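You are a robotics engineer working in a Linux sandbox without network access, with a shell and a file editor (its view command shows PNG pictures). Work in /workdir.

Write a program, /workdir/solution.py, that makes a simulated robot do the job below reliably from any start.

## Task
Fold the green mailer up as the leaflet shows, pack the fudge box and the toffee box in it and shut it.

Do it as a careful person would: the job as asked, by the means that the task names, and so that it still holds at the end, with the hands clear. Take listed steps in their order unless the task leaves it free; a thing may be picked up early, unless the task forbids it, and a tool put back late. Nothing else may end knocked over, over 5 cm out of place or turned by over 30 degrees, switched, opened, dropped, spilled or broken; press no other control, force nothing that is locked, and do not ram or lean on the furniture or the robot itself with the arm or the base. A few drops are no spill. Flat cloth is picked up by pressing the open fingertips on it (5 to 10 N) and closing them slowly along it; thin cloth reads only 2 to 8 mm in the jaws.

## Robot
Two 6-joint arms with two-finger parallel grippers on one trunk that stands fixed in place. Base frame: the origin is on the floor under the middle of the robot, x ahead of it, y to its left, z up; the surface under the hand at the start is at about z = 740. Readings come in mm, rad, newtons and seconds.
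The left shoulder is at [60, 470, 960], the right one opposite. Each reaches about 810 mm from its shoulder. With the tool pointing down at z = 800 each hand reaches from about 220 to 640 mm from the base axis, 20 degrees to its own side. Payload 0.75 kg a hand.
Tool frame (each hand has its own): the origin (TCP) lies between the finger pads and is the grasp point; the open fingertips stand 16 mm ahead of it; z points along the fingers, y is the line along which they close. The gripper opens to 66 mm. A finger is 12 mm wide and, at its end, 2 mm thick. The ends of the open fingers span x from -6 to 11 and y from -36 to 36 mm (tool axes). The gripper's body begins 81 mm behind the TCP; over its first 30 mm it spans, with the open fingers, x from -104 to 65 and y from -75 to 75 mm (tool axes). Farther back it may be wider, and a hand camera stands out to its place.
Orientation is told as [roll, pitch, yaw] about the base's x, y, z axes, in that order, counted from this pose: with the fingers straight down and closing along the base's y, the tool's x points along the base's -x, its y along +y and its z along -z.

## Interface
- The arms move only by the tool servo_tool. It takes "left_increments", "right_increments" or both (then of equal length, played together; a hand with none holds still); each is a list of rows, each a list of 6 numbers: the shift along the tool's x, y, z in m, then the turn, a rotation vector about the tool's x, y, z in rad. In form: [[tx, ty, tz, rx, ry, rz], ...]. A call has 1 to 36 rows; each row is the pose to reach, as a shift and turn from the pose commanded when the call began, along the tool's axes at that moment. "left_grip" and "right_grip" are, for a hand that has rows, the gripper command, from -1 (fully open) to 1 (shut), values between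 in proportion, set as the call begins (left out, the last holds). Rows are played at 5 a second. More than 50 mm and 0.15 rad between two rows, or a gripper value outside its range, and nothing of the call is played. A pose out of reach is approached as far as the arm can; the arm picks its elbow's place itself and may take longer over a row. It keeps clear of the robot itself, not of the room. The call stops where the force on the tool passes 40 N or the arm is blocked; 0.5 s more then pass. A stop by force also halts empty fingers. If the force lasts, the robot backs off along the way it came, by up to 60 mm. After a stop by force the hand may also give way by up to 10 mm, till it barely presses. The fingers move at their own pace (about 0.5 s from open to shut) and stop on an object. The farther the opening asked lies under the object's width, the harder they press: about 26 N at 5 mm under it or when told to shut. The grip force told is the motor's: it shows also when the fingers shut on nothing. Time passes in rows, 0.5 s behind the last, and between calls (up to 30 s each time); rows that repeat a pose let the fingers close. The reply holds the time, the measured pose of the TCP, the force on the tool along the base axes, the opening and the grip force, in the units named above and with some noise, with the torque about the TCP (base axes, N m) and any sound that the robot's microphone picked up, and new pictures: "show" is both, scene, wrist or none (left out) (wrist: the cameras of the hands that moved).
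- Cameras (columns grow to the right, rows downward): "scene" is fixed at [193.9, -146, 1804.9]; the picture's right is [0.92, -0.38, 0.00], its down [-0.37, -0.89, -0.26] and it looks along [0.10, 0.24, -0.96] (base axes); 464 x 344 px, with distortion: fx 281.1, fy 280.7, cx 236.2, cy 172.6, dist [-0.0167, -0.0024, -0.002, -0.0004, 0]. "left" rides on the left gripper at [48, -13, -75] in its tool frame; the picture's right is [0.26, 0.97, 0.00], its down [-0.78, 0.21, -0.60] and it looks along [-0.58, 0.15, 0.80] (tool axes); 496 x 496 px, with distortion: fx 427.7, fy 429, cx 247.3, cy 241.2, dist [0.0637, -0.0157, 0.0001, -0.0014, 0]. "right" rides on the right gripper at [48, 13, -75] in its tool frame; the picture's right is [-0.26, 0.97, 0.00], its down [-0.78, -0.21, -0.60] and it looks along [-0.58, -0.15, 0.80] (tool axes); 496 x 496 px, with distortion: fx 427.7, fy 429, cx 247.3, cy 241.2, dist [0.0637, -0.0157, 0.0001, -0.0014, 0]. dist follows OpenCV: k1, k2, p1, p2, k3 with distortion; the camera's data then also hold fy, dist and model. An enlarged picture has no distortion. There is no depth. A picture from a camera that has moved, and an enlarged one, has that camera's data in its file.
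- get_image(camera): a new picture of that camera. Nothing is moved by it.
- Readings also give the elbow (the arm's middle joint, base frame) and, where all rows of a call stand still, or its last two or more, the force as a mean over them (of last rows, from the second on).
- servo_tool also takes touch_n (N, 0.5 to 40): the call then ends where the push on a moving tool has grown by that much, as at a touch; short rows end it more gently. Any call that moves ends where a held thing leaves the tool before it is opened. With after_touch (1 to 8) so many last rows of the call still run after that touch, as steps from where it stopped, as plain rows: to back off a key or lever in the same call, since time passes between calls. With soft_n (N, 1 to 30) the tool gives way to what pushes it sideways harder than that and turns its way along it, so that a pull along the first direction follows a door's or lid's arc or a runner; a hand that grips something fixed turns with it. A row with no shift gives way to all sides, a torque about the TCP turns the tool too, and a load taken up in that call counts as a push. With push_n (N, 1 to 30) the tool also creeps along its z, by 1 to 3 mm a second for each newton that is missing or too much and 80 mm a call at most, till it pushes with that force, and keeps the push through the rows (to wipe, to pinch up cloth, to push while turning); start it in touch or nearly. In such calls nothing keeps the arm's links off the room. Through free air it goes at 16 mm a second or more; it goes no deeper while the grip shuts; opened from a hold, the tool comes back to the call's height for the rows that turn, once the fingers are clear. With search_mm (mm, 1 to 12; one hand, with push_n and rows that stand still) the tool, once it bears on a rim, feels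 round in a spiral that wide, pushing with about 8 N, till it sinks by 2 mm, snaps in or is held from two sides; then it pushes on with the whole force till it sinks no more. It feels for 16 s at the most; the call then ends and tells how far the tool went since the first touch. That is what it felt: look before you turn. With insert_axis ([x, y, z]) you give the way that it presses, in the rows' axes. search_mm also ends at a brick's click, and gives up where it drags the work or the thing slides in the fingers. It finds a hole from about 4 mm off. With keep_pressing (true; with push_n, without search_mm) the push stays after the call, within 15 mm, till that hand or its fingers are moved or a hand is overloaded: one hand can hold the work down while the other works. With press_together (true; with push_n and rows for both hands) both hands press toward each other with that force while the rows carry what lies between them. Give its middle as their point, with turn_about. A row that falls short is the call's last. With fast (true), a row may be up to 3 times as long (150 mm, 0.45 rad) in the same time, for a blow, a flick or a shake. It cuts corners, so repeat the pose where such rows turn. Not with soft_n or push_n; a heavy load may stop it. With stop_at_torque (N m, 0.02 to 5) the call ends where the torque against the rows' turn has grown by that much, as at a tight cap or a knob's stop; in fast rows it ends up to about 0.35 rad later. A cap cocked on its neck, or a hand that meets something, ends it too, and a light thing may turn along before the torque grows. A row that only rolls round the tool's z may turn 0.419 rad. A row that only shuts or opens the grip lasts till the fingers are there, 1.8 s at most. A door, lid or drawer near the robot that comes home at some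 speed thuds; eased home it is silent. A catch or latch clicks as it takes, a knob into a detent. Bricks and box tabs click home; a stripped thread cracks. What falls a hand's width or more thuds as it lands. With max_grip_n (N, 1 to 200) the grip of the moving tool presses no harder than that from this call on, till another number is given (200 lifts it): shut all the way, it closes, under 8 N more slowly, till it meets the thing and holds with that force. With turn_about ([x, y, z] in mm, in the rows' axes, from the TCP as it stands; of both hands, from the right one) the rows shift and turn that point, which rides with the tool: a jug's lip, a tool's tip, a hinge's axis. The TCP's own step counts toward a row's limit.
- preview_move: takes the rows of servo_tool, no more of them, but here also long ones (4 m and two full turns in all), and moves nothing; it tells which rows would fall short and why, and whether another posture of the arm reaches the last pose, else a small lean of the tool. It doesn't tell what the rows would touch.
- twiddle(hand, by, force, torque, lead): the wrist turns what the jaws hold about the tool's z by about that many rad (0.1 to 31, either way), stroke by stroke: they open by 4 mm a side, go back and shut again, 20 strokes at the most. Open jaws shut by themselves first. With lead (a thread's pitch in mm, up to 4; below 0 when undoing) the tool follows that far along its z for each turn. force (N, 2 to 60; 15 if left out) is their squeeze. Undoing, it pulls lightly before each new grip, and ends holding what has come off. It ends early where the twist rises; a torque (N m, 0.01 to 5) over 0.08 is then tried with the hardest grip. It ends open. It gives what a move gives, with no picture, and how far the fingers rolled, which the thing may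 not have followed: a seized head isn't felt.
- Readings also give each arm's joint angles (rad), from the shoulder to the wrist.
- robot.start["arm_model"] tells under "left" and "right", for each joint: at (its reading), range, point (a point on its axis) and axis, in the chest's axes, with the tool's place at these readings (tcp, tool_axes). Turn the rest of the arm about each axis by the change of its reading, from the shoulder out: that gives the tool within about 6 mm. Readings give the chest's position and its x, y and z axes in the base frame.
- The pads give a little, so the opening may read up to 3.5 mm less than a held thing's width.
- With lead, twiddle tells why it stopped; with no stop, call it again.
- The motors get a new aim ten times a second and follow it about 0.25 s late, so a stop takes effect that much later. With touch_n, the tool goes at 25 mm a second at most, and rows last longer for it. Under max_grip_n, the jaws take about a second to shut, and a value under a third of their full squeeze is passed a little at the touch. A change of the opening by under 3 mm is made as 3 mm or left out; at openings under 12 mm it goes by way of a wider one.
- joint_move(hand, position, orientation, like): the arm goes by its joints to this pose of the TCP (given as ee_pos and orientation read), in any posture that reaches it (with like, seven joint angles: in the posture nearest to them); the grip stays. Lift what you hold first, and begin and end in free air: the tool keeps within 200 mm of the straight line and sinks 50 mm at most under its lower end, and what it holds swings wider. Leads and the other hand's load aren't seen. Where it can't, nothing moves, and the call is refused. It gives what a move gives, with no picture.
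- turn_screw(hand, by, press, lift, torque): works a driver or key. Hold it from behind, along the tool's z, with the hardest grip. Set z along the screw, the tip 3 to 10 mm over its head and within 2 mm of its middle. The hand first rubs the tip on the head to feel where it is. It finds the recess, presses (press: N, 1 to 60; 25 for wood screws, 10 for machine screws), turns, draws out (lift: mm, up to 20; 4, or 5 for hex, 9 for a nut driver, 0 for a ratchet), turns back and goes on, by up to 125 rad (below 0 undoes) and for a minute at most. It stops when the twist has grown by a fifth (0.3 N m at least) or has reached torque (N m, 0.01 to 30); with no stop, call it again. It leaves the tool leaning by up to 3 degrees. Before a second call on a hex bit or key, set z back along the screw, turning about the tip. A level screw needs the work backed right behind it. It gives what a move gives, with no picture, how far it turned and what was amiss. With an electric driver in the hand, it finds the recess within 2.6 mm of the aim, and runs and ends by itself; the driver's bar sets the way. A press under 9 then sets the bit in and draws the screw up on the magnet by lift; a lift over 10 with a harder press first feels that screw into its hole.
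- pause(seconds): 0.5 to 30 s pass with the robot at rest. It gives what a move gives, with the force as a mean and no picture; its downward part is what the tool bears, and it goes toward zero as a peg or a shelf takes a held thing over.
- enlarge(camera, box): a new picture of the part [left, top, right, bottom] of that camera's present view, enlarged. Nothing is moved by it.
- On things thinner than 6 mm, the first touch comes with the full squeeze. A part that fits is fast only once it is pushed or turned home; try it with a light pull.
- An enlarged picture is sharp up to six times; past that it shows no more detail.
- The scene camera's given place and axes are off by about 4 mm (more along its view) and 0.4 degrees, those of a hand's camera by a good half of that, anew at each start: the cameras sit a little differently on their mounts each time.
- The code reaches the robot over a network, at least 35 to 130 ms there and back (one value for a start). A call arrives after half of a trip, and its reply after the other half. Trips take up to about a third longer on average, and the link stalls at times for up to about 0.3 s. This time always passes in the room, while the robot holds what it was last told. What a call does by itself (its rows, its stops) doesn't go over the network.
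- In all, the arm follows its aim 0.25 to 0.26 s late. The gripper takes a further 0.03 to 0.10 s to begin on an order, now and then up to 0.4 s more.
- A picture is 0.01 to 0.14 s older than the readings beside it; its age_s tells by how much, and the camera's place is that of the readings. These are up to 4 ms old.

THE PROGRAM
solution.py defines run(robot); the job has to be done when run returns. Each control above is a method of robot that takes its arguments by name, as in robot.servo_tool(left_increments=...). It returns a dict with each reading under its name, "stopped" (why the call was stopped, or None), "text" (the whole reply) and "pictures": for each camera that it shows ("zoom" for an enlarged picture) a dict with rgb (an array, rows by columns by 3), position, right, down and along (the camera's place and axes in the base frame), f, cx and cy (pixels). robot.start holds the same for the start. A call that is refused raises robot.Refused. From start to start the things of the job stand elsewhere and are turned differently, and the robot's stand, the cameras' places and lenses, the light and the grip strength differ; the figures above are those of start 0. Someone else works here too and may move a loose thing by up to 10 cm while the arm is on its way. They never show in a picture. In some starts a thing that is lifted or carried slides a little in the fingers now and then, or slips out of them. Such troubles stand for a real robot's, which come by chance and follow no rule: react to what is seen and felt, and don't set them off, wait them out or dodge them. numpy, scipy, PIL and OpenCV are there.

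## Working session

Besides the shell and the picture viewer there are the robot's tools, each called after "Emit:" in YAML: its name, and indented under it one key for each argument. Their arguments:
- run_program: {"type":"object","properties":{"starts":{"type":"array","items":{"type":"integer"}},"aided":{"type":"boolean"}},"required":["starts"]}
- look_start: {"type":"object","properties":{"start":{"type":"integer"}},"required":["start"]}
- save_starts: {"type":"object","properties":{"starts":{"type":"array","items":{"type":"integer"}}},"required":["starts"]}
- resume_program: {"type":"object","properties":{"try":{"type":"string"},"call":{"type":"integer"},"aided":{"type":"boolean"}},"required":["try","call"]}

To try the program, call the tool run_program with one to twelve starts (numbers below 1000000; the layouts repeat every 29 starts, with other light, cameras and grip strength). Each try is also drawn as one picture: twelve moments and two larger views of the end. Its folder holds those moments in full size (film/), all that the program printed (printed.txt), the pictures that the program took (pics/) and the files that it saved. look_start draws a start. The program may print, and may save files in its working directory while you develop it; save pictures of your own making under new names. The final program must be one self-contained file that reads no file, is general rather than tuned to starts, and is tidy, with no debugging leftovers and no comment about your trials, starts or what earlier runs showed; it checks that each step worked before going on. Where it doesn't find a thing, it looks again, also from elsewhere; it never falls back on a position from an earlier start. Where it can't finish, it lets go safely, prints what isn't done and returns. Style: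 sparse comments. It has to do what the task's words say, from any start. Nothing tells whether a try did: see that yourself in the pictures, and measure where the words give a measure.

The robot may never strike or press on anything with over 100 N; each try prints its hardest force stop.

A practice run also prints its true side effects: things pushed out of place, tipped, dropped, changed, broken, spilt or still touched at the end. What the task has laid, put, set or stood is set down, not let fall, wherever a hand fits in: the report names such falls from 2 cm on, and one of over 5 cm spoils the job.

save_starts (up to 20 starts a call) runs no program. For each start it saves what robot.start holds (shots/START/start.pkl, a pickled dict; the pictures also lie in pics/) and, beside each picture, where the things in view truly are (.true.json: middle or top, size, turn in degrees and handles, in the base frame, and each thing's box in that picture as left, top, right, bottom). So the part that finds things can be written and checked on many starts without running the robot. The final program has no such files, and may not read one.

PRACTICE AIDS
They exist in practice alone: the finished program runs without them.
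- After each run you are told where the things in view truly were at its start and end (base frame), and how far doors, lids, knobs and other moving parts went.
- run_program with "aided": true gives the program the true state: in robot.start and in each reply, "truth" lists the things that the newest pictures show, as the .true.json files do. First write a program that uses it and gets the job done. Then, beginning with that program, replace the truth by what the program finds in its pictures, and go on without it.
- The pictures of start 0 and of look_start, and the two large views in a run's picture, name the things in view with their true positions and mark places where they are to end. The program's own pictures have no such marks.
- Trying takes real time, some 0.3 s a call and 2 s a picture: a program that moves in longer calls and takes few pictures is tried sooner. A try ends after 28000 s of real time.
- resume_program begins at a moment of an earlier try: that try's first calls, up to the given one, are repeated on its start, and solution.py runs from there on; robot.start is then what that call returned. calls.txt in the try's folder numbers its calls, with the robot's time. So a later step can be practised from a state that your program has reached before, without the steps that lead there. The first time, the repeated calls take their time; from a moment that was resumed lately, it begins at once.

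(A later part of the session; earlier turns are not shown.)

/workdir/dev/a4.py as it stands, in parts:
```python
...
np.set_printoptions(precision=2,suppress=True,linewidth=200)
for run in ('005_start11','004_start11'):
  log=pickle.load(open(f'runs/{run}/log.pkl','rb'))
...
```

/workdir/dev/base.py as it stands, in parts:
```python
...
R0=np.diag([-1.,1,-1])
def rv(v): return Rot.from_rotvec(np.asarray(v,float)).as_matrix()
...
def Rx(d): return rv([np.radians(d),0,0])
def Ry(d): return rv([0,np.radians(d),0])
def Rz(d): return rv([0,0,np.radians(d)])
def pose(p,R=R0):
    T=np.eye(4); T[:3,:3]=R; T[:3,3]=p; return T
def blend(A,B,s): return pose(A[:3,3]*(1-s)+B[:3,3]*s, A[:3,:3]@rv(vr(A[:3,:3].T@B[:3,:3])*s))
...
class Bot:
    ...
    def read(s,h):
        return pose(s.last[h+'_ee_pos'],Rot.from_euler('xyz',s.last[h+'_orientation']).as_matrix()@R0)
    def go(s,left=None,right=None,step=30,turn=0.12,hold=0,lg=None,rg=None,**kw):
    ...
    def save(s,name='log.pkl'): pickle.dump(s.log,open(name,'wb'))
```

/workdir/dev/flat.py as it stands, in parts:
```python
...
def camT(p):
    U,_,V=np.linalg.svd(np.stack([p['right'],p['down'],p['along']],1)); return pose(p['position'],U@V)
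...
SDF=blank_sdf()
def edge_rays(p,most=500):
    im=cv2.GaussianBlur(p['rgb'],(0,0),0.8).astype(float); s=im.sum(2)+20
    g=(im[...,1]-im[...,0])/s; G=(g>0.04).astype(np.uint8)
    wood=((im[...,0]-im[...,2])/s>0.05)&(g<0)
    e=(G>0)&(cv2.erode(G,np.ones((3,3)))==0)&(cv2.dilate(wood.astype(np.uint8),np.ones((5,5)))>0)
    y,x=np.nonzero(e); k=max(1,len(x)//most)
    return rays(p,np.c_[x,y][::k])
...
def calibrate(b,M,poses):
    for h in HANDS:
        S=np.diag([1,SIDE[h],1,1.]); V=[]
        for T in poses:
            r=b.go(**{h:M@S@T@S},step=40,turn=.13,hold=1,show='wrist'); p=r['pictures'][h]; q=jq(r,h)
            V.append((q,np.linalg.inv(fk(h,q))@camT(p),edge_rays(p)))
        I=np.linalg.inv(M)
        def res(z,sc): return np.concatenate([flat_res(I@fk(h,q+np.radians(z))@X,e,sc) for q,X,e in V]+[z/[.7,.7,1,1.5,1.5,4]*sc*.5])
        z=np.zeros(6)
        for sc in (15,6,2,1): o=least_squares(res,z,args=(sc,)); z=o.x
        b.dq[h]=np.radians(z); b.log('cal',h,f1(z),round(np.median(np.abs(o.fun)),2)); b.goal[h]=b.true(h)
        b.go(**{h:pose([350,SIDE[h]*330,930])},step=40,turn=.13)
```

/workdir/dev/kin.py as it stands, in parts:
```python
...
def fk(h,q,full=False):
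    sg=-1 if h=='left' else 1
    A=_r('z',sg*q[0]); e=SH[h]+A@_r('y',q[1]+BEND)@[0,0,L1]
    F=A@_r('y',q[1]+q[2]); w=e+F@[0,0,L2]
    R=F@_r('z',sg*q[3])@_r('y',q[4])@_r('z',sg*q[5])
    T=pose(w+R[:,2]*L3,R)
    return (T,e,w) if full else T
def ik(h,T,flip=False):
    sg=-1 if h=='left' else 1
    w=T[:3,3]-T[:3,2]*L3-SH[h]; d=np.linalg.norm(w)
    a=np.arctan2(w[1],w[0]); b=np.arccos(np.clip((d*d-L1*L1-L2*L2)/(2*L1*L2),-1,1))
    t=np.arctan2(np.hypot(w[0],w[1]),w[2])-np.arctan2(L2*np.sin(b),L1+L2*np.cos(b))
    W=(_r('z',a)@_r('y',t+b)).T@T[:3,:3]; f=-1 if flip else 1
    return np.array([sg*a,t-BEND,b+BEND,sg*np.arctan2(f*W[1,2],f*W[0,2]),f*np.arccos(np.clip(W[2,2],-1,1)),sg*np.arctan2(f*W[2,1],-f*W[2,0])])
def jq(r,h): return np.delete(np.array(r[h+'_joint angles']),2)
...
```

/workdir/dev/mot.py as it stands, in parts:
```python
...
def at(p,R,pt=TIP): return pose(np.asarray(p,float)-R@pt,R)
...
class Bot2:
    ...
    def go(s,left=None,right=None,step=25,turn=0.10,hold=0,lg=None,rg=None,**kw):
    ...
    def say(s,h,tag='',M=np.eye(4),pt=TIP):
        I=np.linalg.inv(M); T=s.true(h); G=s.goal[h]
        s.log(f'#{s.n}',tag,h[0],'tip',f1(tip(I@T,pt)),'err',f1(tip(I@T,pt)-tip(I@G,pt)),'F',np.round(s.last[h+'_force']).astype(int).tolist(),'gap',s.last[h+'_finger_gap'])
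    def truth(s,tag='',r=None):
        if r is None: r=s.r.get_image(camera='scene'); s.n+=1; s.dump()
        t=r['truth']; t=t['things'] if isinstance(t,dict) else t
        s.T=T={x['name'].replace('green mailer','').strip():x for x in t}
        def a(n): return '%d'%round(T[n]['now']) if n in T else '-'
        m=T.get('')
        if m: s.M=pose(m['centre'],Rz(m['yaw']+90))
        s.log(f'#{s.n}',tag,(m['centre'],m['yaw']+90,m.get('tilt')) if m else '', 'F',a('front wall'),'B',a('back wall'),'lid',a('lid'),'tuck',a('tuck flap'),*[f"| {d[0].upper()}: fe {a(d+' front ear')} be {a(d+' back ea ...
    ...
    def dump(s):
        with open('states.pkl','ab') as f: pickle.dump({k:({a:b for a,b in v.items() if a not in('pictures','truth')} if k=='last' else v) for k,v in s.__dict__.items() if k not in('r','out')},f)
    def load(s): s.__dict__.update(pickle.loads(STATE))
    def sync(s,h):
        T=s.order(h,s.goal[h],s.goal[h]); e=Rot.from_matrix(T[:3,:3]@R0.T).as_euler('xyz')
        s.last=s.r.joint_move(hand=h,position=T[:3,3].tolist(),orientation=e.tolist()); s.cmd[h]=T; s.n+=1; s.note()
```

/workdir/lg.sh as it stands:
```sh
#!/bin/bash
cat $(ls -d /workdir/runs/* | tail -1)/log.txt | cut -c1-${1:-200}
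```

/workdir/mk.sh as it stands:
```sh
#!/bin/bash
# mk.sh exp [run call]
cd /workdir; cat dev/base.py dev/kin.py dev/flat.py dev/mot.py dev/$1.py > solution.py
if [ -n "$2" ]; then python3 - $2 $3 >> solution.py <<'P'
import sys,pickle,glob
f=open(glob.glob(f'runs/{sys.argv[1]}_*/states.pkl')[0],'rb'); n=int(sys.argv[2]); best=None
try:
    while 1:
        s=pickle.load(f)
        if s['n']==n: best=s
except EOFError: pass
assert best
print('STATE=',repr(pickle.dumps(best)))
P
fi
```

```bash
cd /workdir; cat > dev/mont.py <<'E'
import sys,glob,cv2,numpy as np
# mont.py run pattern cols scale [crop x0,y0,x1,y1] [sel a:b:c]
run,pat,cols,sc=sys.argv[1],sys.argv[2],int(sys.argv[3]),float(sys.argv[4])
d=sorted(glob.glob(f'/workdir/runs/{run}*'))[-1]
fs=sorted(f for p in pat.split(',') for f in glob.glob(f'{d}/pics/*{p}.png'))
if len(sys.argv)>6:
    a=sys.argv[6]
    fs=fs[slice(*[int(x) if x else None for x in a.split(':')])] if ':' in a else [fs[int(x)] for x in a.split(',')]
ims=[]
for f in fs:
    im=cv2.imread(f)
    if len(sys.argv)>5 and sys.argv[5]!='-':
        x0,y0,x1,y1=map(int,sys.argv[5].split(',')); im=im[y0:y1,x0:x1]
    im=np.clip(255*(im/255)**.75,0,255).astype(np.uint8)
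    im=cv2.resize(im,None,fx=sc,fy=sc,interpolation=cv2.INTER_CUBIC if sc>1 else cv2.INTER_AREA)
    if ims and im.shape!=ims[0].shape: im=cv2.resize(im,ims[0].shape[1::-1],interpolation=cv2.INTER_AREA)
    cv2.putText(im,f.split('/')[-1][:-4],(3,14),0,.5,(0,255,255),1); ims.append(im)
while len(ims)%cols: ims.append(ims[0]*0)
cv2.imwrite('/workdir/pics/z.png',np.vstack([np.hstack(ims[i:i+cols]) for i in range(0,len(ims),cols)]))
E
python3 dev/mont.py 011 scene 4 2 160,90,340,250 -8:
```

```text
(no output)
```

View /workdir/pics/z.png

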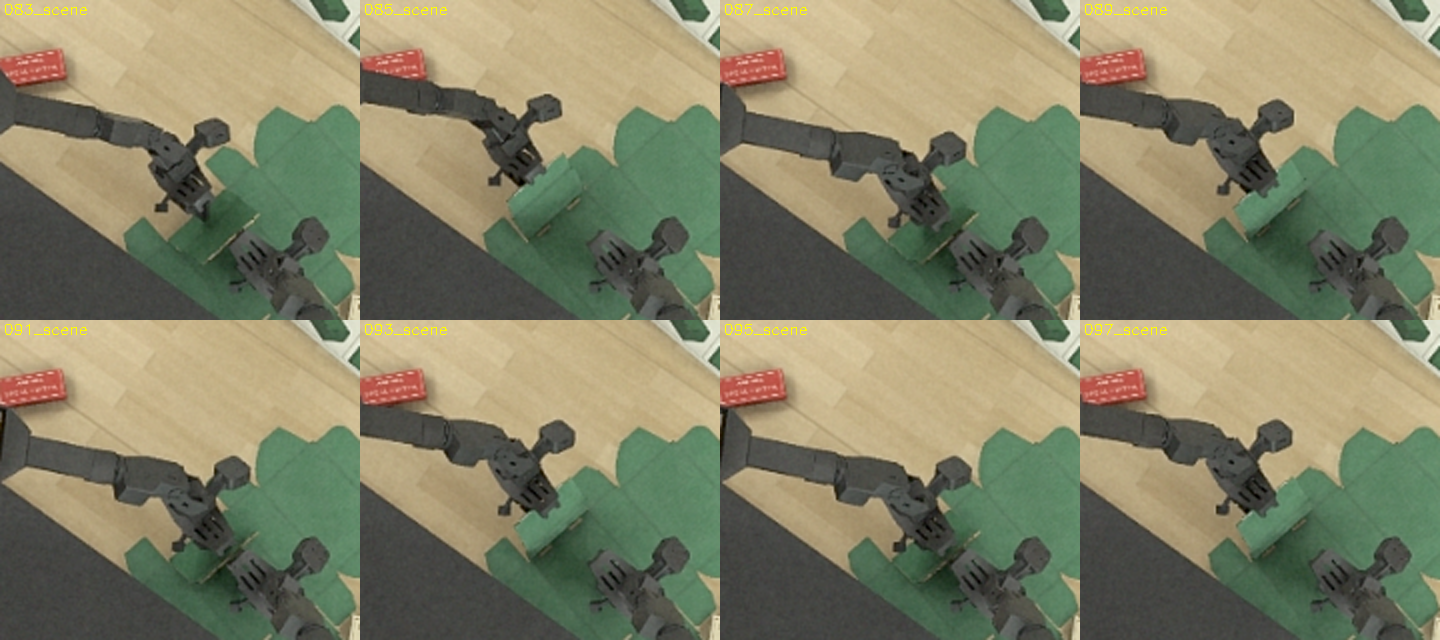

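```bash
cd /workdir
cat > dev/e9.py <<'E'
def run(robot):
    b=Bot2(robot); b.load()
    M=pose([278,-124,740],Rz(-10))
    b.sync('left')
    def Q(a,r,t=0,off=0):
        c,s=np.cos(np.radians(a)),np.sin(np.radians(a))
        return M@at([100,105+r*c+off*s,1.3+r*s-off*c],Rx(-t)@R0)
    b.go([Q(20,90),Q(0,72,0,-5)],step=15); b.say('left','',M)
    b.go(b.goal['left'],hold=6,push_n=3); b.say('left','pushed',M)
    b.go(M@pose([0,-13,0],np.eye(3))@np.linalg.inv(M)@b.goal['left'],step=3,push_n=3); b.say('left','slid',M)
    b.goal['left']=Q(0,59); b.cmd['left']=b.cmd['left']
    b.go([Q(a,59) for a in range(5,50,5)],step=4); b.say('left','arc',M); b.truth()
    b.go([Q(45,75),Q(20,95)],step=10); b.truth('free')
    b.sync('left')
    for a in (60,90,110,130,150,170):
        t=lambda x:np.interp(x,[0,90,170],[45,45,5])
        b.go([Q(3,80,45),Q(5,48,45)]+[Q(x,48,t(x),2) for x in list(range(20,a,15))+[a]],step=12); b.truth(f'push {a}')
        b.go([Q(x,48,t(x),2) for x in range(a,19,-15)]+[Q(5,48,45),Q(3,90,45)],step=20); b.truth('free')
E
./mk.sh e9 008 15
```

```text
(no output)
```

Emit:
resume_program:
  try: "008_start3"
  call: 15
  aided: true

```text
start 3: the program ran to its end; ended at 91 s after 33 calls; force stops 1, the hardest at 40 N; side effects: xmas box is still touched; picture: runs/012_start3/film.png
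truly, at the start (base frame, mm): green mailer middle [274.0, -132.0, 741.0], turned -100.0 degrees; fudge box middle [345.0, 338.0, 751.0], turned 135.0 degrees; green mailer inside top [277.0, -132.0, 743.0], turned -100.0 degrees; toffee box middle [345.0, -375.0, 750.0], turned -67.0 degrees; green mailer right lid wing middle [451.0, -287.0, 741.0], turned to 0.0 degrees (shut 90.0, open 0.0); green mailer left wall top middle [304.0, 47.0, 741.0], turned to 0.0 degrees (shut 90.0, open 0.0); green mailer left inner wall middle [311.0, 83.0, 741.0], turned to 0.0 degrees (shut 90.0, open 0.0); green mailer left outer wall middle [298.0, 9.0, 741.0], turned to 0.0 degrees (shut 90.0, open 0.0); green mailer right back ear middle [349.0, -282.0, 741.0], turned to 0.0 degrees (shut 90.0, open 0.0); green mailer left back ear middle [395.0, -16.0, 741.0], turned to 0.0 degrees (shut 90.0, open 0.0); green mailer left front ear middle [198.0, 18.0, 741.0], turned to -0.0 degrees (shut 90.0, open 0.0); green mailer right wall top middle [243.0, -310.0, 741.0], turned to 0.0 degrees (shut 90.0, open 0.0); green mailer left lid wing middle [493.0, -45.0, 741.0], turned to 0.0 degrees (shut 90.0, open 0.0); green mailer right outer wall middle [249.0, -273.0, 741.0], turned to 0.0 degrees (shut 90.0, open 0.0); green mailer right inner wall middle [236.0, -347.0, 741.0], turned to 0.0 degrees (shut 90.0, open 0.0); green mailer lid middle [471.0, -166.0, 741.0], turned to 0.0 degrees (shut 90.0, open 0.0)
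truly, at the end (base frame, mm): green mailer middle [278.0, -127.0, 741.0], turned -102.0 degrees; fudge box middle [345.0, 338.0, 751.0], turned 135.0 degrees; green mailer inside top [282.0, -128.0, 743.0], turned -102.0 degrees; toffee box middle [346.0, -375.0, 750.0], turned -68.0 degrees; green mailer left back ear middle [403.0, -15.0, 742.0], turned to 0.0 degrees (shut 90.0, open 0.0); green mailer left inner wall middle [323.0, 87.0, 742.0], turned to -0.0 degrees (shut 90.0, open 0.0); green mailer back wall middle [377.0, -147.0, 741.0], turned to -0.0 degrees (shut 90.0, open 0.0); green mailer left wall top middle [315.0, 50.0, 742.0], turned to -0.0 degrees (shut 90.0, open 0.0); green mailer right outer wall middle [249.0, -267.0, 742.0], turned to 0.0 degrees (shut 90.0, open 0.0); green mailer left outer wall middle [307.0, 13.0, 742.0], turned to 0.0 degrees (shut 90.0, open 0.0); green mailer front wall middle [179.0, -106.0, 742.0], turned to 0.0 degrees (shut 90.0, open 0.0); green mailer right back ear middle [348.0, -279.0, 742.0], turned to 0.0 degrees (shut 90.0, open 0.0); green mailer left lid wing middle [500.0, -47.0, 742.0], turned to 0.0 degrees (shut 90.0, open 0.0); green mailer right wall top middle [241.0, -304.0, 742.0], turned to -0.0 degrees (shut 90.0, open 0.0); green mailer right inner wall middle [234.0, -340.0, 742.0], turned to -0.0 degrees (shut 90.0, open 0.0); green mailer lid middle [474.0, -168.0, 741.0], turned to 0.0 degrees (shut 90.0, open 0.0)
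truly, parts that move: green mailer right lid wing turns from 90 (shut) to 0 (open) degrees: 0 at the start, 0 to 0 on the way, 0 at the end; green mailer left wall top turns from 90 (shut) to 0 (open) degrees: 0 at the start, 0 to 0 on the way, -0 at the end; green mailer left inner wall turns from 90 (shut) to 0 (open) degrees: 0 at the start, 0 to 0 on the way, -0 at the end; green mailer left outer wall turns from 90 (shut) to 0 (open) degrees: 0 at the start, 0 to 0 on the way, 0 at the end; green mailer right back ear turns from 90 (shut) to 0 (open) degrees: 0 at the start, 0 to 0 on the way, 0 at the end; green mailer left back ear turns from 90 (shut) to 0 (open) degrees: 0 at the start, 0 to 0.5 on the way, 0 at the end; green mailer left front ear turns from 90 (shut) to 0 (open) degrees: -0 at the start, -0 to -0 on the way, 0 at the end; green mailer right wall top turns from 90 (shut) to 0 (open) degrees: 0 at the start, 0 to 0 on the way, -0 at the end
```

```bash
cd /workdir; ./lg.sh 100
```

```text
#17  l tip [99.8, 179.2, 0.5] err [-0.2, 2.2, -5.8] F [-11, 15, 7] gap 0.0
#18 pushed l tip [100.1, 178.9, 0.5] err [0.1, 1.9, -5.8] F [-10, 14, 5] gap 0.0
#19 slid l tip [102.0, 170.5, 0.7] err [2.0, 6.5, -5.6] F [-10, 17, 7] gap 0.0
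#20 arc l tip [99.1, 147.8, 33.5] err [-0.9, 1.1, -9.5] F [-10, 15, 1] gap 0.0
#21  ([278.0, -124.0, 741.0], -10.0, 0) F 0 B 0 lid - tuck - | L: fe - be 0 w 0,0,0 wg 0 | R: fe 0 b
#23 free ([278.0, -123.0, 741.0], -10.0, 0) F 0 B 0 lid - tuck - | L: fe - be 0 w 0,0,0 wg 0 | R: fe
#25 >> stopped in row 12 (left hand): the force on the tool passed its limit at 40 N (the readings a
#26 push 60 ([278.0, -123.0, 741.0], -10.0, 0) F 0 B 0 lid - tuck - | L: fe - be 0 w 0,0,0 wg 0 | R:
#28 free ([278.0, -123.0, 741.0], -10.0, 0) F 0 B 0 lid - tuck - | L: fe - be 0 w 0,0,0 wg 0 | R: fe
#30 push 90 ([278.0, -124.0, 741.0], -11.0, 0) F 0 B 0 lid 0 tuck - | L: fe 0 be 0 w 0,0,0 wg 0 | R:
#32 free ([279.0, -124.0, 741.0], -11.0, 0) F 0 B 0 lid 0 tuck - | L: fe - be 0 w 0,0,0 wg 0 | R: fe
#34 push 110 ([278.0, -125.0, 741.0], -11.0, 0) F 0 B 0 lid 0 tuck - | L: fe - be 0 w 0,0,0 wg 0 | R
#36 free ([278.0, -125.0, 741.0], -11.0, 0) F 0 B 0 lid 0 tuck - | L: fe - be 0 w 0,0,0 wg 0 | R: fe
#38 push 130 ([278.0, -126.0, 741.0], -12.0, 0) F 0 B 0 lid 0 tuck - | L: fe - be 0 w 0,0,0 wg 0 | R
#40 free ([278.0, -126.0, 741.0], -12.0, 0) F 0 B 0 lid 0 tuck - | L: fe - be 0 w 0,0,0 wg 0 | R: fe
#42 push 150 ([278.0, -126.0, 741.0], -12.0, 0) F 0 B 0 lid 0 tuck - | L: fe - be 0 w 0,0,0 wg 0 | R
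#44 free ([278.0, -126.0, 741.0], -12.0, 0) F 0 B 0 lid 0 tuck - | L: fe - be 0 w 0,0,0 wg 0 | R: fe
#45 >> left hand out of reach, approached as far as the arm can: row 24 (row 24: joint 2 at its end 
#46 push 170 ([278.0, -127.0, 741.0], -12.0, 0) F 0 B 0 lid 0 tuck - | L: fe - be 0 w 0,0,0 wg 0 | R
#48 free ([278.0, -127.0, 741.0], -12.0, 0) F 0 B 0 lid 0 tuck - | L: fe - be 0 w 0,0,0 wg 0 | R: fe
```

```bash
cd /workdir
cat > dev/e10.py <<'E'
def run(robot):
    b=Bot(robot); rng=np.random.default_rng(1); S=np.diag([1,-1,1,1.])
    print(robot.preview_move(left_increments=[[0,0,0,0,0,0]])['text'][:300])
    b.go(pose([350,250,950]),pose([350,-250,950]),step=40)
    for i in range(22):
        while 1:
            R=Rz(rng.uniform(-25,25))@Rx(-rng.uniform(0,50))@Ry(rng.uniform(-10,25))@Rz(rng.choice([0,0,0,90,90,-90])*(i%3==0))@R0
            p=np.array([rng.uniform(290,420),rng.uniform(105,230),rng.uniform(830,900)])
            q=ik('left',pose(p,R))
            if q[4]>.35 and q[2]>.6 and q[1]<1.1: break
        for k in range(3):
            T=pose(p+(rng.normal(size=3)*14 if k else 0),rv(rng.normal(size=3)*.05*(k>0))@R)
            b.go(T,S@T@S,step=40 if k==0 else 8,turn=.14,show='wrist' if k==2 else None)
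    pickle.dump(robot.start,open('start.pkl','wb'))
    b.save()
E
./mk.sh e10
```

```text
(no output)
```

Emit:
run_program:
  starts: [11,16]
  aided: true

```text
start 11: the program ran to its end; ended at 112 s after 68 calls; force stops 0; side effects: none; picture: runs/013_start11/film.png
truly, at the start (base frame, mm): green mailer middle [289.0, 27.0, 741.0], turned -94.0 degrees; fudge box middle [297.0, 384.0, 751.0], turned -43.0 degrees; green mailer inside top [293.0, 27.0, 743.0], turned -94.0 degrees; toffee box middle [280.0, -298.0, 750.0], turned 24.0 degrees; green mailer left inner wall middle [305.0, 245.0, 741.0], turned to 0.0 degrees (shut 90.0, open 0.0); green mailer left wall top middle [302.0, 207.0, 741.0], turned to 0.0 degrees (shut 90.0, open 0.0); green mailer left outer wall middle [299.0, 170.0, 741.0], turned to 0.0 degrees (shut 90.0, open 0.0); green mailer left back ear middle [398.0, 154.0, 741.0], turned to 0.0 degrees (shut 90.0, open 0.0); green mailer left front ear middle [199.0, 169.0, 741.0], turned to -0.0 degrees (shut 90.0, open 0.0); green mailer left lid wing middle [499.0, 135.0, 741.0], turned to 0.0 degrees (shut 90.0, open 0.0); green mailer right outer wall middle [278.0, -116.0, 741.0], turned to 0.0 degrees (shut 90.0, open 0.0); green mailer back wall middle [390.0, 20.0, 741.0], turned to -0.0 degrees (shut 90.0, open 0.0); green mailer right wall top middle [275.0, -153.0, 741.0], turned to 0.0 degrees (shut 90.0, open 0.0); green mailer right back ear middle [378.0, -115.0, 741.0], turned to 0.0 degrees (shut 90.0, open 0.0); green mailer right front ear middle [179.0, -100.0, 741.0], turned to -0.0 degrees (shut 90.0, open 0.0); green mailer front wall middle [188.0, 35.0, 741.0], turned to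 0.0 degrees (shut 90.0, open 0.0)
truly, at the end (base frame, mm): green mailer middle [289.0, 27.0, 741.0], turned -94.0 degrees; fudge box middle [297.0, 384.0, 751.0], turned -43.0 degrees; green mailer inside top [293.0, 27.0, 743.0], turned -94.0 degrees; toffee box middle [280.0, -298.0, 750.0], turned 24.0 degrees; green mailer right outer wall middle [278.0, -116.0, 741.0], turned to 0.0 degrees (shut 90.0, open 0.0); green mailer right wall top middle [275.0, -153.0, 741.0], turned to 0.0 degrees (shut 90.0, open 0.0); green mailer left outer wall middle [299.0, 170.0, 741.0], turned to 0.0 degrees (shut 90.0, open 0.0); green mailer right inner wall middle [273.0, -190.0, 741.0], turned to 0.0 degrees (shut 90.0, open 0.0); green mailer left wall top middle [302.0, 207.0, 741.0], turned to 0.0 degrees (shut 90.0, open 0.0); green mailer right back ear middle [378.0, -115.0, 741.0], turned to 0.0 degrees (shut 90.0, open 0.0); green mailer left front ear middle [199.0, 169.0, 741.0], turned to -0.0 degrees (shut 90.0, open 0.0); green mailer right front ear middle [179.0, -100.0, 741.0], turned to -0.0 degrees (shut 90.0, open 0.0); green mailer left inner wall middle [305.0, 245.0, 741.0], turned to 0.0 degrees (shut 90.0, open 0.0); green mailer left back ear middle [398.0, 154.0, 741.0], turned to 0.0 degrees (shut 90.0, open 0.0); green mailer front wall middle [188.0, 35.0, 741.0], turned to 0.0 degrees (shut 90.0, open 0.0); green mailer back wall middle [390.0, 20.0, 741.0], turned to -0.0 degrees (shut 90.0, open 0.0)
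truly, parts that move: green mailer left inner wall turns from 90 (shut) to 0 (open) degrees: 0 at the start, 0 to 0 on the way, 0 at the end; green mailer left wall top turns from 90 (shut) to 0 (open) degrees: 0 at the start, 0 to 0 on the way, 0 at the end; green mailer left outer wall turns from 90 (shut) to 0 (open) degrees: 0 at the start, 0 to 0 on the way, 0 at the end; green mailer left back ear turns from 90 (shut) to 0 (open) degrees: 0 at the start, 0 to 0 on the way, 0 at the end; green mailer left front ear turns from 90 (shut) to 0 (open) degrees: -0 at the start, -0 to -0 on the way, -0 at the end; green mailer left lid wing turns from 90 (shut) to 0 (open) degrees: 0 at the start, 0 to 0 on the way, 0 at the end; green mailer right outer wall turns from 90 (shut) to 0 (open) degrees: 0 at the start, 0 to 0 on the way, 0 at the end; green mailer back wall turns from 90 (shut) to 0 (open) degrees: -0 at the start, -0 to -0 on the way, -0 at the end
every row is in reach

start 16: the program ran to its end; ended at 108 s after 68 calls; force stops 0; side effects: none; picture: runs/013_start16/film.png
truly, at the start (base frame, mm): green mailer middle [292.0, -4.0, 741.0], turned -86.0 degrees; fudge box middle [381.0, 320.0, 751.0], turned -11.0 degrees; green mailer inside top [296.0, -3.0, 743.0], turned -86.0 degrees; toffee box middle [325.0, -384.0, 750.0], turned -127.0 degrees; green mailer left outer wall middle [283.0, 139.0, 741.0], turned to 0.0 degrees (shut 90.0, open 0.0); green mailer left back ear middle [383.0, 137.0, 741.0], turned to 0.0 degrees (shut 90.0, open 0.0); green mailer left wall top middle [280.0, 177.0, 741.0], turned to 0.0 degrees (shut 90.0, open 0.0); green mailer left inner wall middle [278.0, 214.0, 741.0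], turned to 0.0 degrees (shut 90.0, open 0.0); green mailer left front ear middle [184.0, 125.0, 741.0], turned to -0.0 degrees (shut 90.0, open 0.0); green mailer back wall middle [392.0, 3.0, 741.0], turned to -0.0 degrees (shut 90.0, open 0.0); green mailer left lid wing middle [485.0, 131.0, 741.0], turned to 0.0 degrees (shut 90.0, open 0.0); green mailer right wall top middle [303.0, -184.0, 741.0], turned to 0.0 degrees (shut 90.0, open 0.0); green mailer right outer wall middle [300.0, -146.0, 741.0], turned to 0.0 degrees (shut 90.0, open 0.0); green mailer right inner wall middle [305.0, -221.0, 741.0], turned to 0.0 degrees (shut 90.0, open 0.0); green mailer right back ear middle [399.0, -132.0, 741.0], turned to 0.0 degrees (shut 90.0, open 0.0); green mailer right front ear middle [200.0, -145.0, 741.0], turned to -0.0 degrees (shut 90.0, open 0.0)
truly, at the end (base frame, mm): green mailer middle [292.0, -4.0, 741.0], turned -86.0 degrees; fudge box middle [381.0, 320.0, 751.0], turned -11.0 degrees; green mailer inside top [296.0, -3.0, 743.0], turned -86.0 degrees; toffee box middle [325.0, -384.0, 750.0], turned -127.0 degrees; green mailer left outer wall middle [283.0, 139.0, 741.0], turned to 0.0 degrees (shut 90.0, open 0.0); green mailer right outer wall middle [300.0, -146.0, 741.0], turned to 0.0 degrees (shut 90.0, open 0.0); green mailer left wall top middle [280.0, 177.0, 741.0], turned to 0.0 degrees (shut 90.0, open 0.0); green mailer right wall top middle [303.0, -184.0, 741.0], turned to 0.0 degrees (shut 90.0, open 0.0); green mailer left inner wall middle [278.0, 214.0, 741.0], turned to 0.0 degrees (shut 90.0, open 0.0); green mailer right front ear middle [200.0, -145.0, 741.0], turned to -0.0 degrees (shut 90.0, open 0.0); green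 mailer right inner wall middle [305.0, -221.0, 741.0], turned to 0.0 degrees (shut 90.0, open 0.0); green mailer left back ear middle [383.0, 137.0, 741.0], turned to 0.0 degrees (shut 90.0, open 0.0); green mailer left front ear middle [184.0, 125.0, 741.0], turned to -0.0 degrees (shut 90.0, open 0.0); green mailer right back ear middle [399.0, -132.0, 741.0], turned to 0.0 degrees (shut 90.0, open 0.0); green mailer front wall middle [191.0, -10.0, 741.0], turned to 0.0 degrees (shut 90.0, open 0.0); green mailer back wall middle [392.0, 3.0, 741.0], turned to -0.0 degrees (shut 90.0, open 0.0)
truly, parts that move: green mailer left outer wall turns from 90 (shut) to 0 (open) degrees: 0 at the start, 0 to 0 on the way, 0 at the end; green mailer left back ear turns from 90 (shut) to 0 (open) degrees: 0 at the start, 0 to 0 on the way, 0 at the end; green mailer left wall top turns from 90 (shut) to 0 (open) degrees: 0 at the start, 0 to 0 on the way, 0 at the end; green mailer left inner wall turns from 90 (shut) to 0 (open) degrees: 0 at the start, 0 to 0 on the way, 0 at the end; green mailer left front ear turns from 90 (shut) to 0 (open) degrees: -0 at the start, -0 to -0 on the way, -0 at the end; green mailer back wall turns from 90 (shut) to 0 (open) degrees: -0 at the start, -0 to -0 on the way, -0 at the end; green mailer left lid wing turns from 90 (shut) to 0 (open) degrees: 0 at the start, 0 to 0 on the way, 0 at the end; green mailer right wall top turns from 90 (shut) to 0 (open) degrees: 0 at the start, 0 to 0 on the way, 0 at the end
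every row is in reach
```

```bash
cd /workdir; ls runs | tail -2
```

```text
013_start11
013_start16
```

```bash
cd /workdir; cat >> dev/kin.py <<'E'
def gravity(h,q):
    def V(q):
        T,e,w=fk(h,q,True); return 9.81e-3*(0.9*e[2]+1.5*w[2]+0.9*(w+T[:3,:3]@[-10,0,75])[2])
    v=V(q); return -np.array([V(q+1e-5*d)-v for d in np.eye(6)])/1e-5
E
cat > dev/a5.py <<'E'
exec(open('dev/base.py').read()); exec(open('dev/kin.py').read())
from scipy.optimize import least_squares
np.set_printoptions(precision=2,suppress=True,linewidth=200)
for run in ('013_start11','013_start16'):
  log=pickle.load(open(f'runs/{run}/log.pkl','rb'))
  for h in ('left','right'):
    Q=np.degrees([jq(r,h) for r,c in log]); G=np.array([gravity(h,np.radians(q)) for q in Q])
    C=np.degrees([[ik(h,blend(log[k-1][1][h],log[k][1][h],s)) for s in np.linspace(.1,1,10)] for k in range(1,len(log))])
    for j in range(6):
        def res(p):
            q=Q[:-1,j].copy(); g=G[1:,j]; mid=p[0]+p[1]*g; hf=abs(p[2])+p[3]*abs(g)
            for s in range(10): q=np.clip(q,C[:,s,j]+mid-hf,C[:,s,j]+mid+hf)
            return np.r_[q-Q[1:,j],p[1]*.1,p[3]*.3]
        o=least_squares(res,[0,0,.3,0]); g=G[:,j].mean()
        print(run,h[0],j,o.x,'mid,half at mean g %.2f %.2f'%(o.x[0]+o.x[1]*g,abs(o.x[2])+o.x[3]*abs(G[:,j]).mean()),'res %.2f'%o.fun.std(),'g',np.percentile(G[:,j],[0,100]))
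E
python3 dev/a5.py
```

```text
013_start11 l 0 [-0.01  0.    0.18  0.  ] mid,half at mean g -0.01 0.18 res 0.15 g [0. 0.]
013_start11 l 1 [-0.74  0.1   0.46  0.05] mid,half at mean g 0.39 1.03 res 0.18 g [ 7.72 14.3 ]
013_start11 l 2 [-0.15  0.01  0.27  0.04] mid,half at mean g -0.08 0.51 res 0.28 g [4.27 6.65]
013_start11 l 3 [-0.09 -0.14  0.25  0.05] mid,half at mean g -0.07 0.26 res 0.27 g [-0.39  0.16]
013_start11 l 4 [ 0.02  0.17  0.32 -0.35] mid,half at mean g 0.02 0.27 res 0.23 g [-0.34  0.22]
013_start11 l 5 [-0.    0.63  0.27  0.37] mid,half at mean g 0.01 0.28 res 0.31 g [-0.02  0.07]
013_start11 r 0 [-0.06  0.    0.17  0.  ] mid,half at mean g -0.06 0.17 res 0.15 g [0. 0.]
013_start11 r 1 [-0.9   0.11  0.42  0.07] mid,half at mean g 0.32 1.15 res 0.18 g [ 7.72 14.32]
013_start11 r 2 [ 0.2  -0.02  0.3   0.04] mid,half at mean g 0.10 0.51 res 0.22 g [4.21 6.63]
013_start11 r 3 [ 0.68  0.26  0.25 -0.03] mid,half at mean g 0.64 0.24 res 0.27 g [-0.39  0.15]
013_start11 r 4 [ 0.09 -0.63  0.34 -0.06] mid,half at mean g 0.11 0.33 res 0.23 g [-0.34  0.22]
013_start11 r 5 [-0.55  0.61  0.3   0.29] mid,half at mean g -0.53 0.31 res 0.31 g [-0.02  0.07]
013_start16 l 0 [-0.06  0.    0.21  0.  ] mid,half at mean g -0.06 0.21 res 0.14 g [0. 0.]
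013_start16 l 1 [-0.95  0.12  0.19  0.07] mid,half at mean g 0.33 0.95 res 0.15 g [ 7.68 14.26]
013_start16 l 2 [ 0.84 -0.17  1.09 -0.11] mid,half at mean g -0.11 0.49 res 0.31 g [4.26 6.68]
013_start16 l 3 [ 0.05 -0.29  0.37 -0.39] mid,half at mean g 0.10 0.30 res 0.29 g [-0.39  0.16]
013_start16 l 4 [ 0.15 -0.48  0.33  0.09] mid,half at mean g 0.16 0.34 res 0.28 g [-0.34  0.22]
013_start16 l 5 [-0.25  3.12  0.24  0.1 ] mid,half at mean g -0.18 0.25 res 0.32 g [-0.02  0.07]
013_start16 r 0 [-0.01  0.    0.17  0.  ] mid,half at mean g -0.01 0.17 res 0.13 g [0. 0.]
013_start16 r 1 [-0.75  0.1   0.24  0.07] mid,half at mean g 0.37 1.01 res 0.19 g [ 7.71 14.23]
013_start16 r 2 [ 0.11 -0.03  0.22  0.04] mid,half at mean g -0.07 0.46 res 0.27 g [4.24 6.7 ]
013_start16 r 3 [0.08 0.01 0.2  0.26] mid,half at mean g 0.08 0.25 res 0.33 g [-0.39  0.15]
013_start16 r 4 [ 0.15 -0.34  0.34 -0.39] mid,half at mean g 0.17 0.29 res 0.21 g [-0.33  0.22]
013_start16 r 5 [-0.26  4.13  0.15  0.97] mid,half at mean g -0.16 0.17 res 0.34 g [-0.02  0.07]
```

```bash
cd /workdir; cat > dev/a6.py <<'E'
exec(open('dev/base.py').read()); exec(open('dev/kin.py').read())
img=np.full((960,1800,3),255,np.uint8)
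for ri,(run,h) in enumerate((('013_start11','left'),('013_start16','right'),('005_start11','left'))):
    log=pickle.load(open(f'runs/{run}/log.pkl','rb'))
    Q=np.degrees([jq(r,h) for r,c in log]); C=np.degrees([ik(h,c[h]) for r,c in log]); d=np.diff(Q,axis=0)
    for ji,j in enumerate((0,2,4)):
        x0,y0=ji*600,ri*320+160; lo,hi=np.percentile(Q[:,j],[5,95]); cv2.line(img,(x0,y0),(x0+580,y0),(0,0,0)); cv2.putText(img,f'j{j} {lo:.0f}..{hi:.0f}',(x0,y0-140),0,.5,(0,0,0))
        for k in range(1,len(Q)):
            if abs(d[k-1,j])>.25 and lo<=Q[k,j]<=hi:
                cv2.circle(img,(int(x0+(Q[k,j]-lo)/(hi-lo)*580),int(y0-(Q[k,j]-C[k,j])*(250 if j==0 else 110))),6 if abs(d[k-1,j])>5 else 3,(0,0,255) if d[k-1,j]>0 else (255,0,0),-1)
cv2.imwrite('pics/z.png',img)
E
python3 dev/a6.py
```

```text
(no output)
```

View /workdir/pics/z.png

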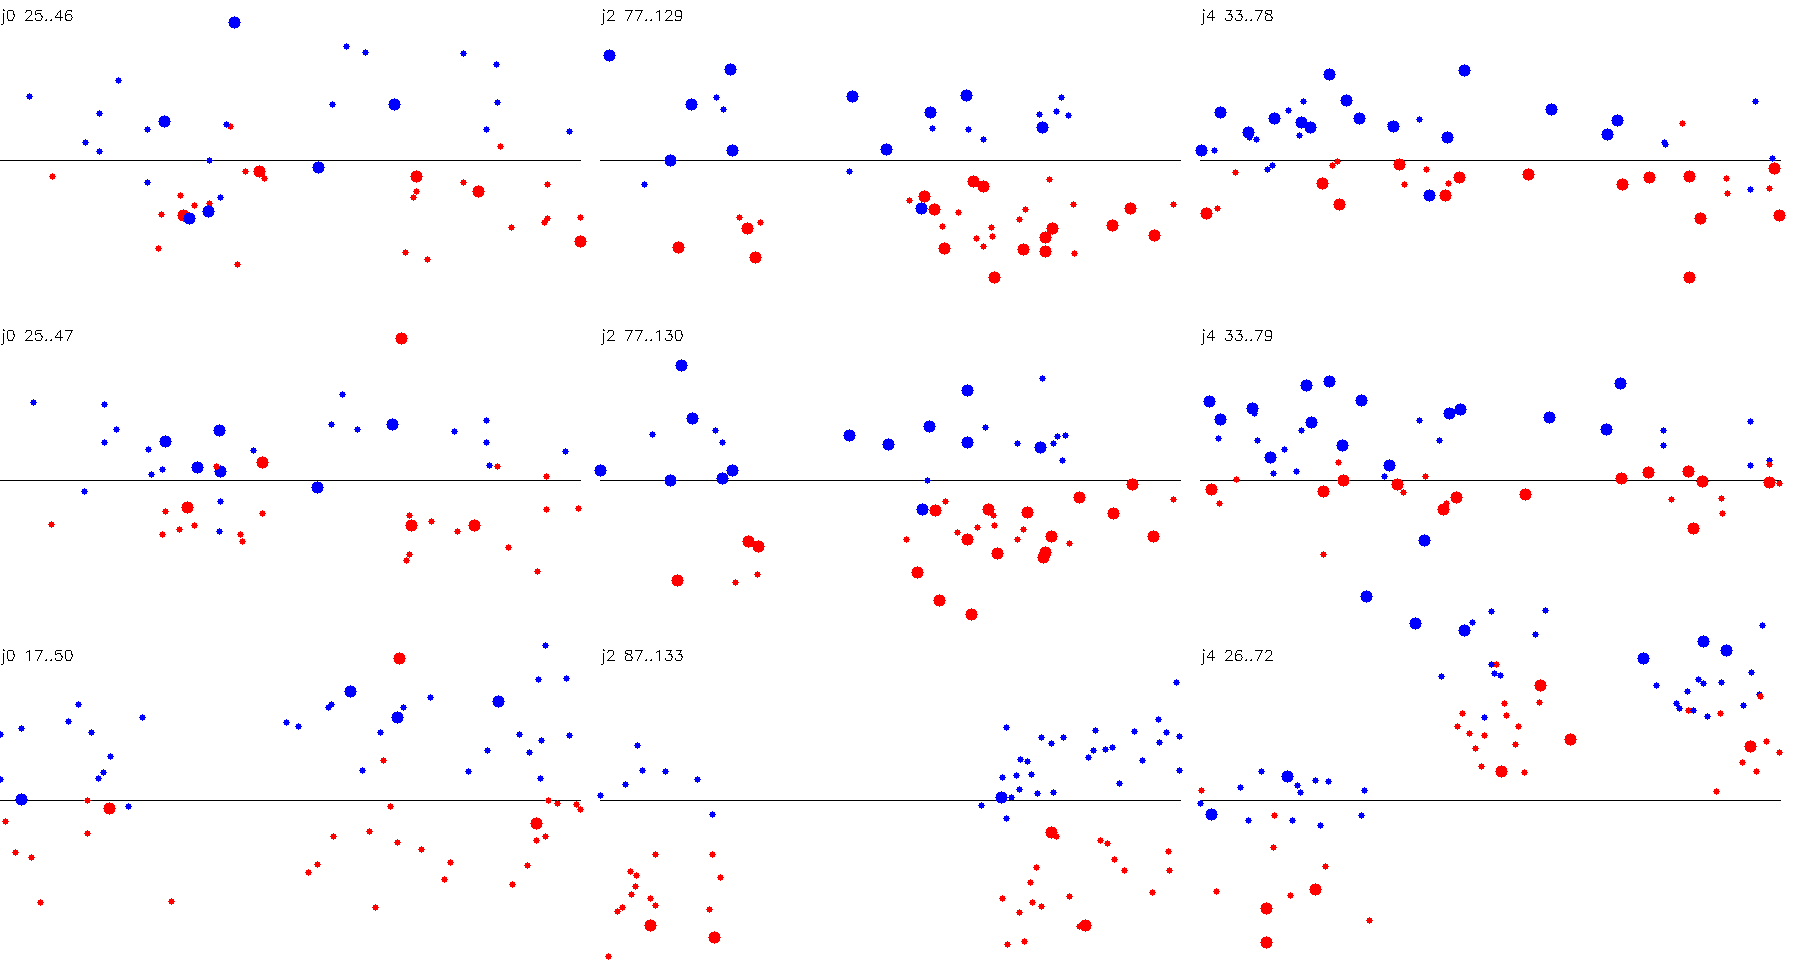

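```bash
cd /workdir
cat > dev/a7.py <<'E'
exec(open('dev/base.py').read()); exec(open('dev/kin.py').read()); exec(open('dev/flat.py').read())
np.set_printoptions(precision=2,suppress=True,linewidth=200)
def sdfres(C,r):
    d=r@C[:3,:3].T; P=C[:3,3]+d*((2.2-C[2,3])/d[:,2])[:,None]
    return map_coordinates(SDF,[(P[:,0]+250)*2,(P[:,1]+350)*2],order=1,mode='nearest')
for run,M in (('013_start11',pose([289,27,740],Rz(-4))),('013_start16',pose([292,-4,740],Rz(4)))):
  log=pickle.load(open(f'runs/{run}/log.pkl','rb')); I=np.linalg.inv(M)
  for h in ('left','right'):
    V=[]
    for k,(r,c) in enumerate(log):
        if h in r['pictures']:
            p=r['pictures'][h]; q=jq(r,h); Tr=pose(r[h+'_ee_pos'],Rot.from_euler('xyz',r[h+'_orientation']).as_matrix()@R0)
            e=edge_rays(p,200)
            if len(e)>50: V.append((q,np.linalg.inv(fk(h,q))@Tr,np.linalg.inv(Tr)@camT(p),e,gravity(h,q),np.clip(np.degrees(q-jq(log[k-1][0],h))/.3,-1,1)))
    def tool(z,v):
        q,F,X,e,g,d=v
        return I@fk(h,q+np.radians(z[:6]+z[12:18]*(g-[0,11,5.5,0,0,0])*[0,.1,.1,2,2,0]+z[18:24]*d+z[24:30]*np.tanh(g/.05)*[0,0,0,1,1,1]))@F
    def cam(z,v): return tool(z,v)@v[2]@pose(z[6:9],rv(np.radians(z[9:12])))
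    sig=np.r_[1,1,1,2,2,4, 2,2,2,.3,.3,.3, [1]*6,[1]*6,[1]*6]
    z=np.zeros(30)
    for name,idx in (('off',range(6)),('mount',range(12)),('sag',range(18)),('dir',range(24)),('gsign',range(30))):
        idx=list(idx)
        def res(x,sc):
            y=z.copy(); y[idx]=x; f=np.concatenate([sdfres(cam(y,v),v[3]) for v in V])+.3
            return np.r_[np.sign(f)*np.sqrt(np.log1p((f/sc)**2))*sc,y/sig*sc]
        for sc in ((12,4,1.5) if name=='off' else (1.5,)): o=least_squares(res,z[idx],args=(sc,),max_nfev=12); z[idx]=o.x
        E=[]
        for v in V:
            T=tool(z,v); X=np.linalg.inv(T)@cam(z,v)
            def r2(x):
                f=sdfres(pose(T[:3,3]+x[:3],rv(np.radians(x[3:]))@T[:3,:3])@X,v[3])+.3
                return np.r_[np.sign(f)*np.sqrt(np.log1p(f**2)),x/[2,2,2,.4,.4,.4]]
            E.append(least_squares(r2,np.zeros(6),max_nfev=10).x)
        print(run[4:],h[0],name,'med %.2f'%np.median(np.abs(o.fun)),'local rms',np.sqrt(np.mean(np.square(E),0)))
    print(z.reshape(5,6))
E
time python3 dev/a7.py
```

```text
start11 l off med 0.99 local rms [0.45 0.27 0.16 0.32 0.16 0.25]
start11 l mount med 0.77 local rms [0.46 0.3  0.26 0.2  0.17 0.16]
start11 l sag med 0.70 local rms [0.33 0.27 0.24 0.19 0.13 0.11]
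start11 l dir med 0.63 local rms [0.3  0.26 0.21 0.16 0.13 0.1 ]
start11 l gsign med 0.56 local rms [0.26 0.25 0.12 0.16 0.11 0.12]
[[ 0.25 -0.03  0.09 -1.78  0.09  0.41]
 [-0.03 -0.79 -1.12  0.48 -0.01 -0.2 ]
 [ 0.    0.01  0.37  0.   -0.    0.  ]
 [-0.01  0.02 -0.01 -0.04 -0.03 -0.04]
 [-0.   -0.    0.   -0.09  0.02  0.05]]
start11 r off med 1.51 local rms [0.22 0.24 0.18 0.25 0.3  0.6 ]
start11 r mount med 0.87 local rms [0.23 0.24 0.13 0.24 0.19 0.35]
start11 r sag med 0.48 local rms [0.18 0.16 0.1  0.1  0.08 0.07]
start11 r dir med 0.45 local rms [0.19 0.14 0.11 0.1  0.04 0.07]
start11 r gsign med 0.45 local rms [0.19 0.16 0.11 0.08 0.05 0.08]
[[ 0.79  0.04 -0.18 -1.47 -0.32 -4.98]
 [ 0.18  0.12 -0.04 -0.24  0.23 -0.01]
 [ 0.    0.   -0.13  0.14 -0.   -0.  ]
 [-0.    0.02 -0.02 -0.04 -0.01  0.01]
 [-0.   -0.   -0.   -0.02  0.01  0.02]]
start16 l off med 0.58 local rms [0.3  0.18 0.21 0.14 0.13 0.15]
start16 l mount med 0.54 local rms [0.25 0.18 0.19 0.11 0.12 0.12]
start16 l sag med 0.51 local rms [0.14 0.16 0.15 0.12 0.12 0.1 ]
start16 l dir med 0.50 local rms [0.18 0.15 0.22 0.12 0.11 0.11]
start16 l gsign med 0.49 local rms [0.18 0.23 0.23 0.11 0.1  0.11]
[[ 0.26 -0.09  0.35 -0.68 -0.51  1.05]
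 [-0.04 -0.24 -0.04  0.05 -0.   -0.08]
 [-0.    0.01  0.07  0.21  0.01  0.  ]
 [ 0.   -0.03 -0.02 -0.   -0.01 -0.04]
 [ 0.    0.   -0.   -0.02 -0.   -0.06]]
start16 r off med 0.66 local rms [0.24 0.17 0.16 0.24 0.21 0.13]
start16 r mount med 0.49 local rms [0.21 0.17 0.18 0.11 0.12 0.09]
start16 r sag med 0.45 local rms [0.21 0.11 0.14 0.1  0.1  0.09]
start16 r dir med 0.42 local rms [0.16 0.12 0.13 0.09 0.09 0.1 ]
start16 r gsign med 0.40 local rms [0.2  0.19 0.15 0.09 0.06 0.1 ]
[[ 0.35  0.08 -0.02  0.33 -0.77  2.42]
 [ 0.   -0.8  -0.11  0.15 -0.19 -0.01]
 [ 0.   -0.02 -0.13 -0.1  -0.05  0.  ]
 [ 0.01  0.01  0.01 -0.01  0.01 -0.03]
 [ 0.   -0.   -0.   -0.01 -0.03  0.05]]
real	0m12.642s
user	0m22.384s
sys	0m0.156s
```

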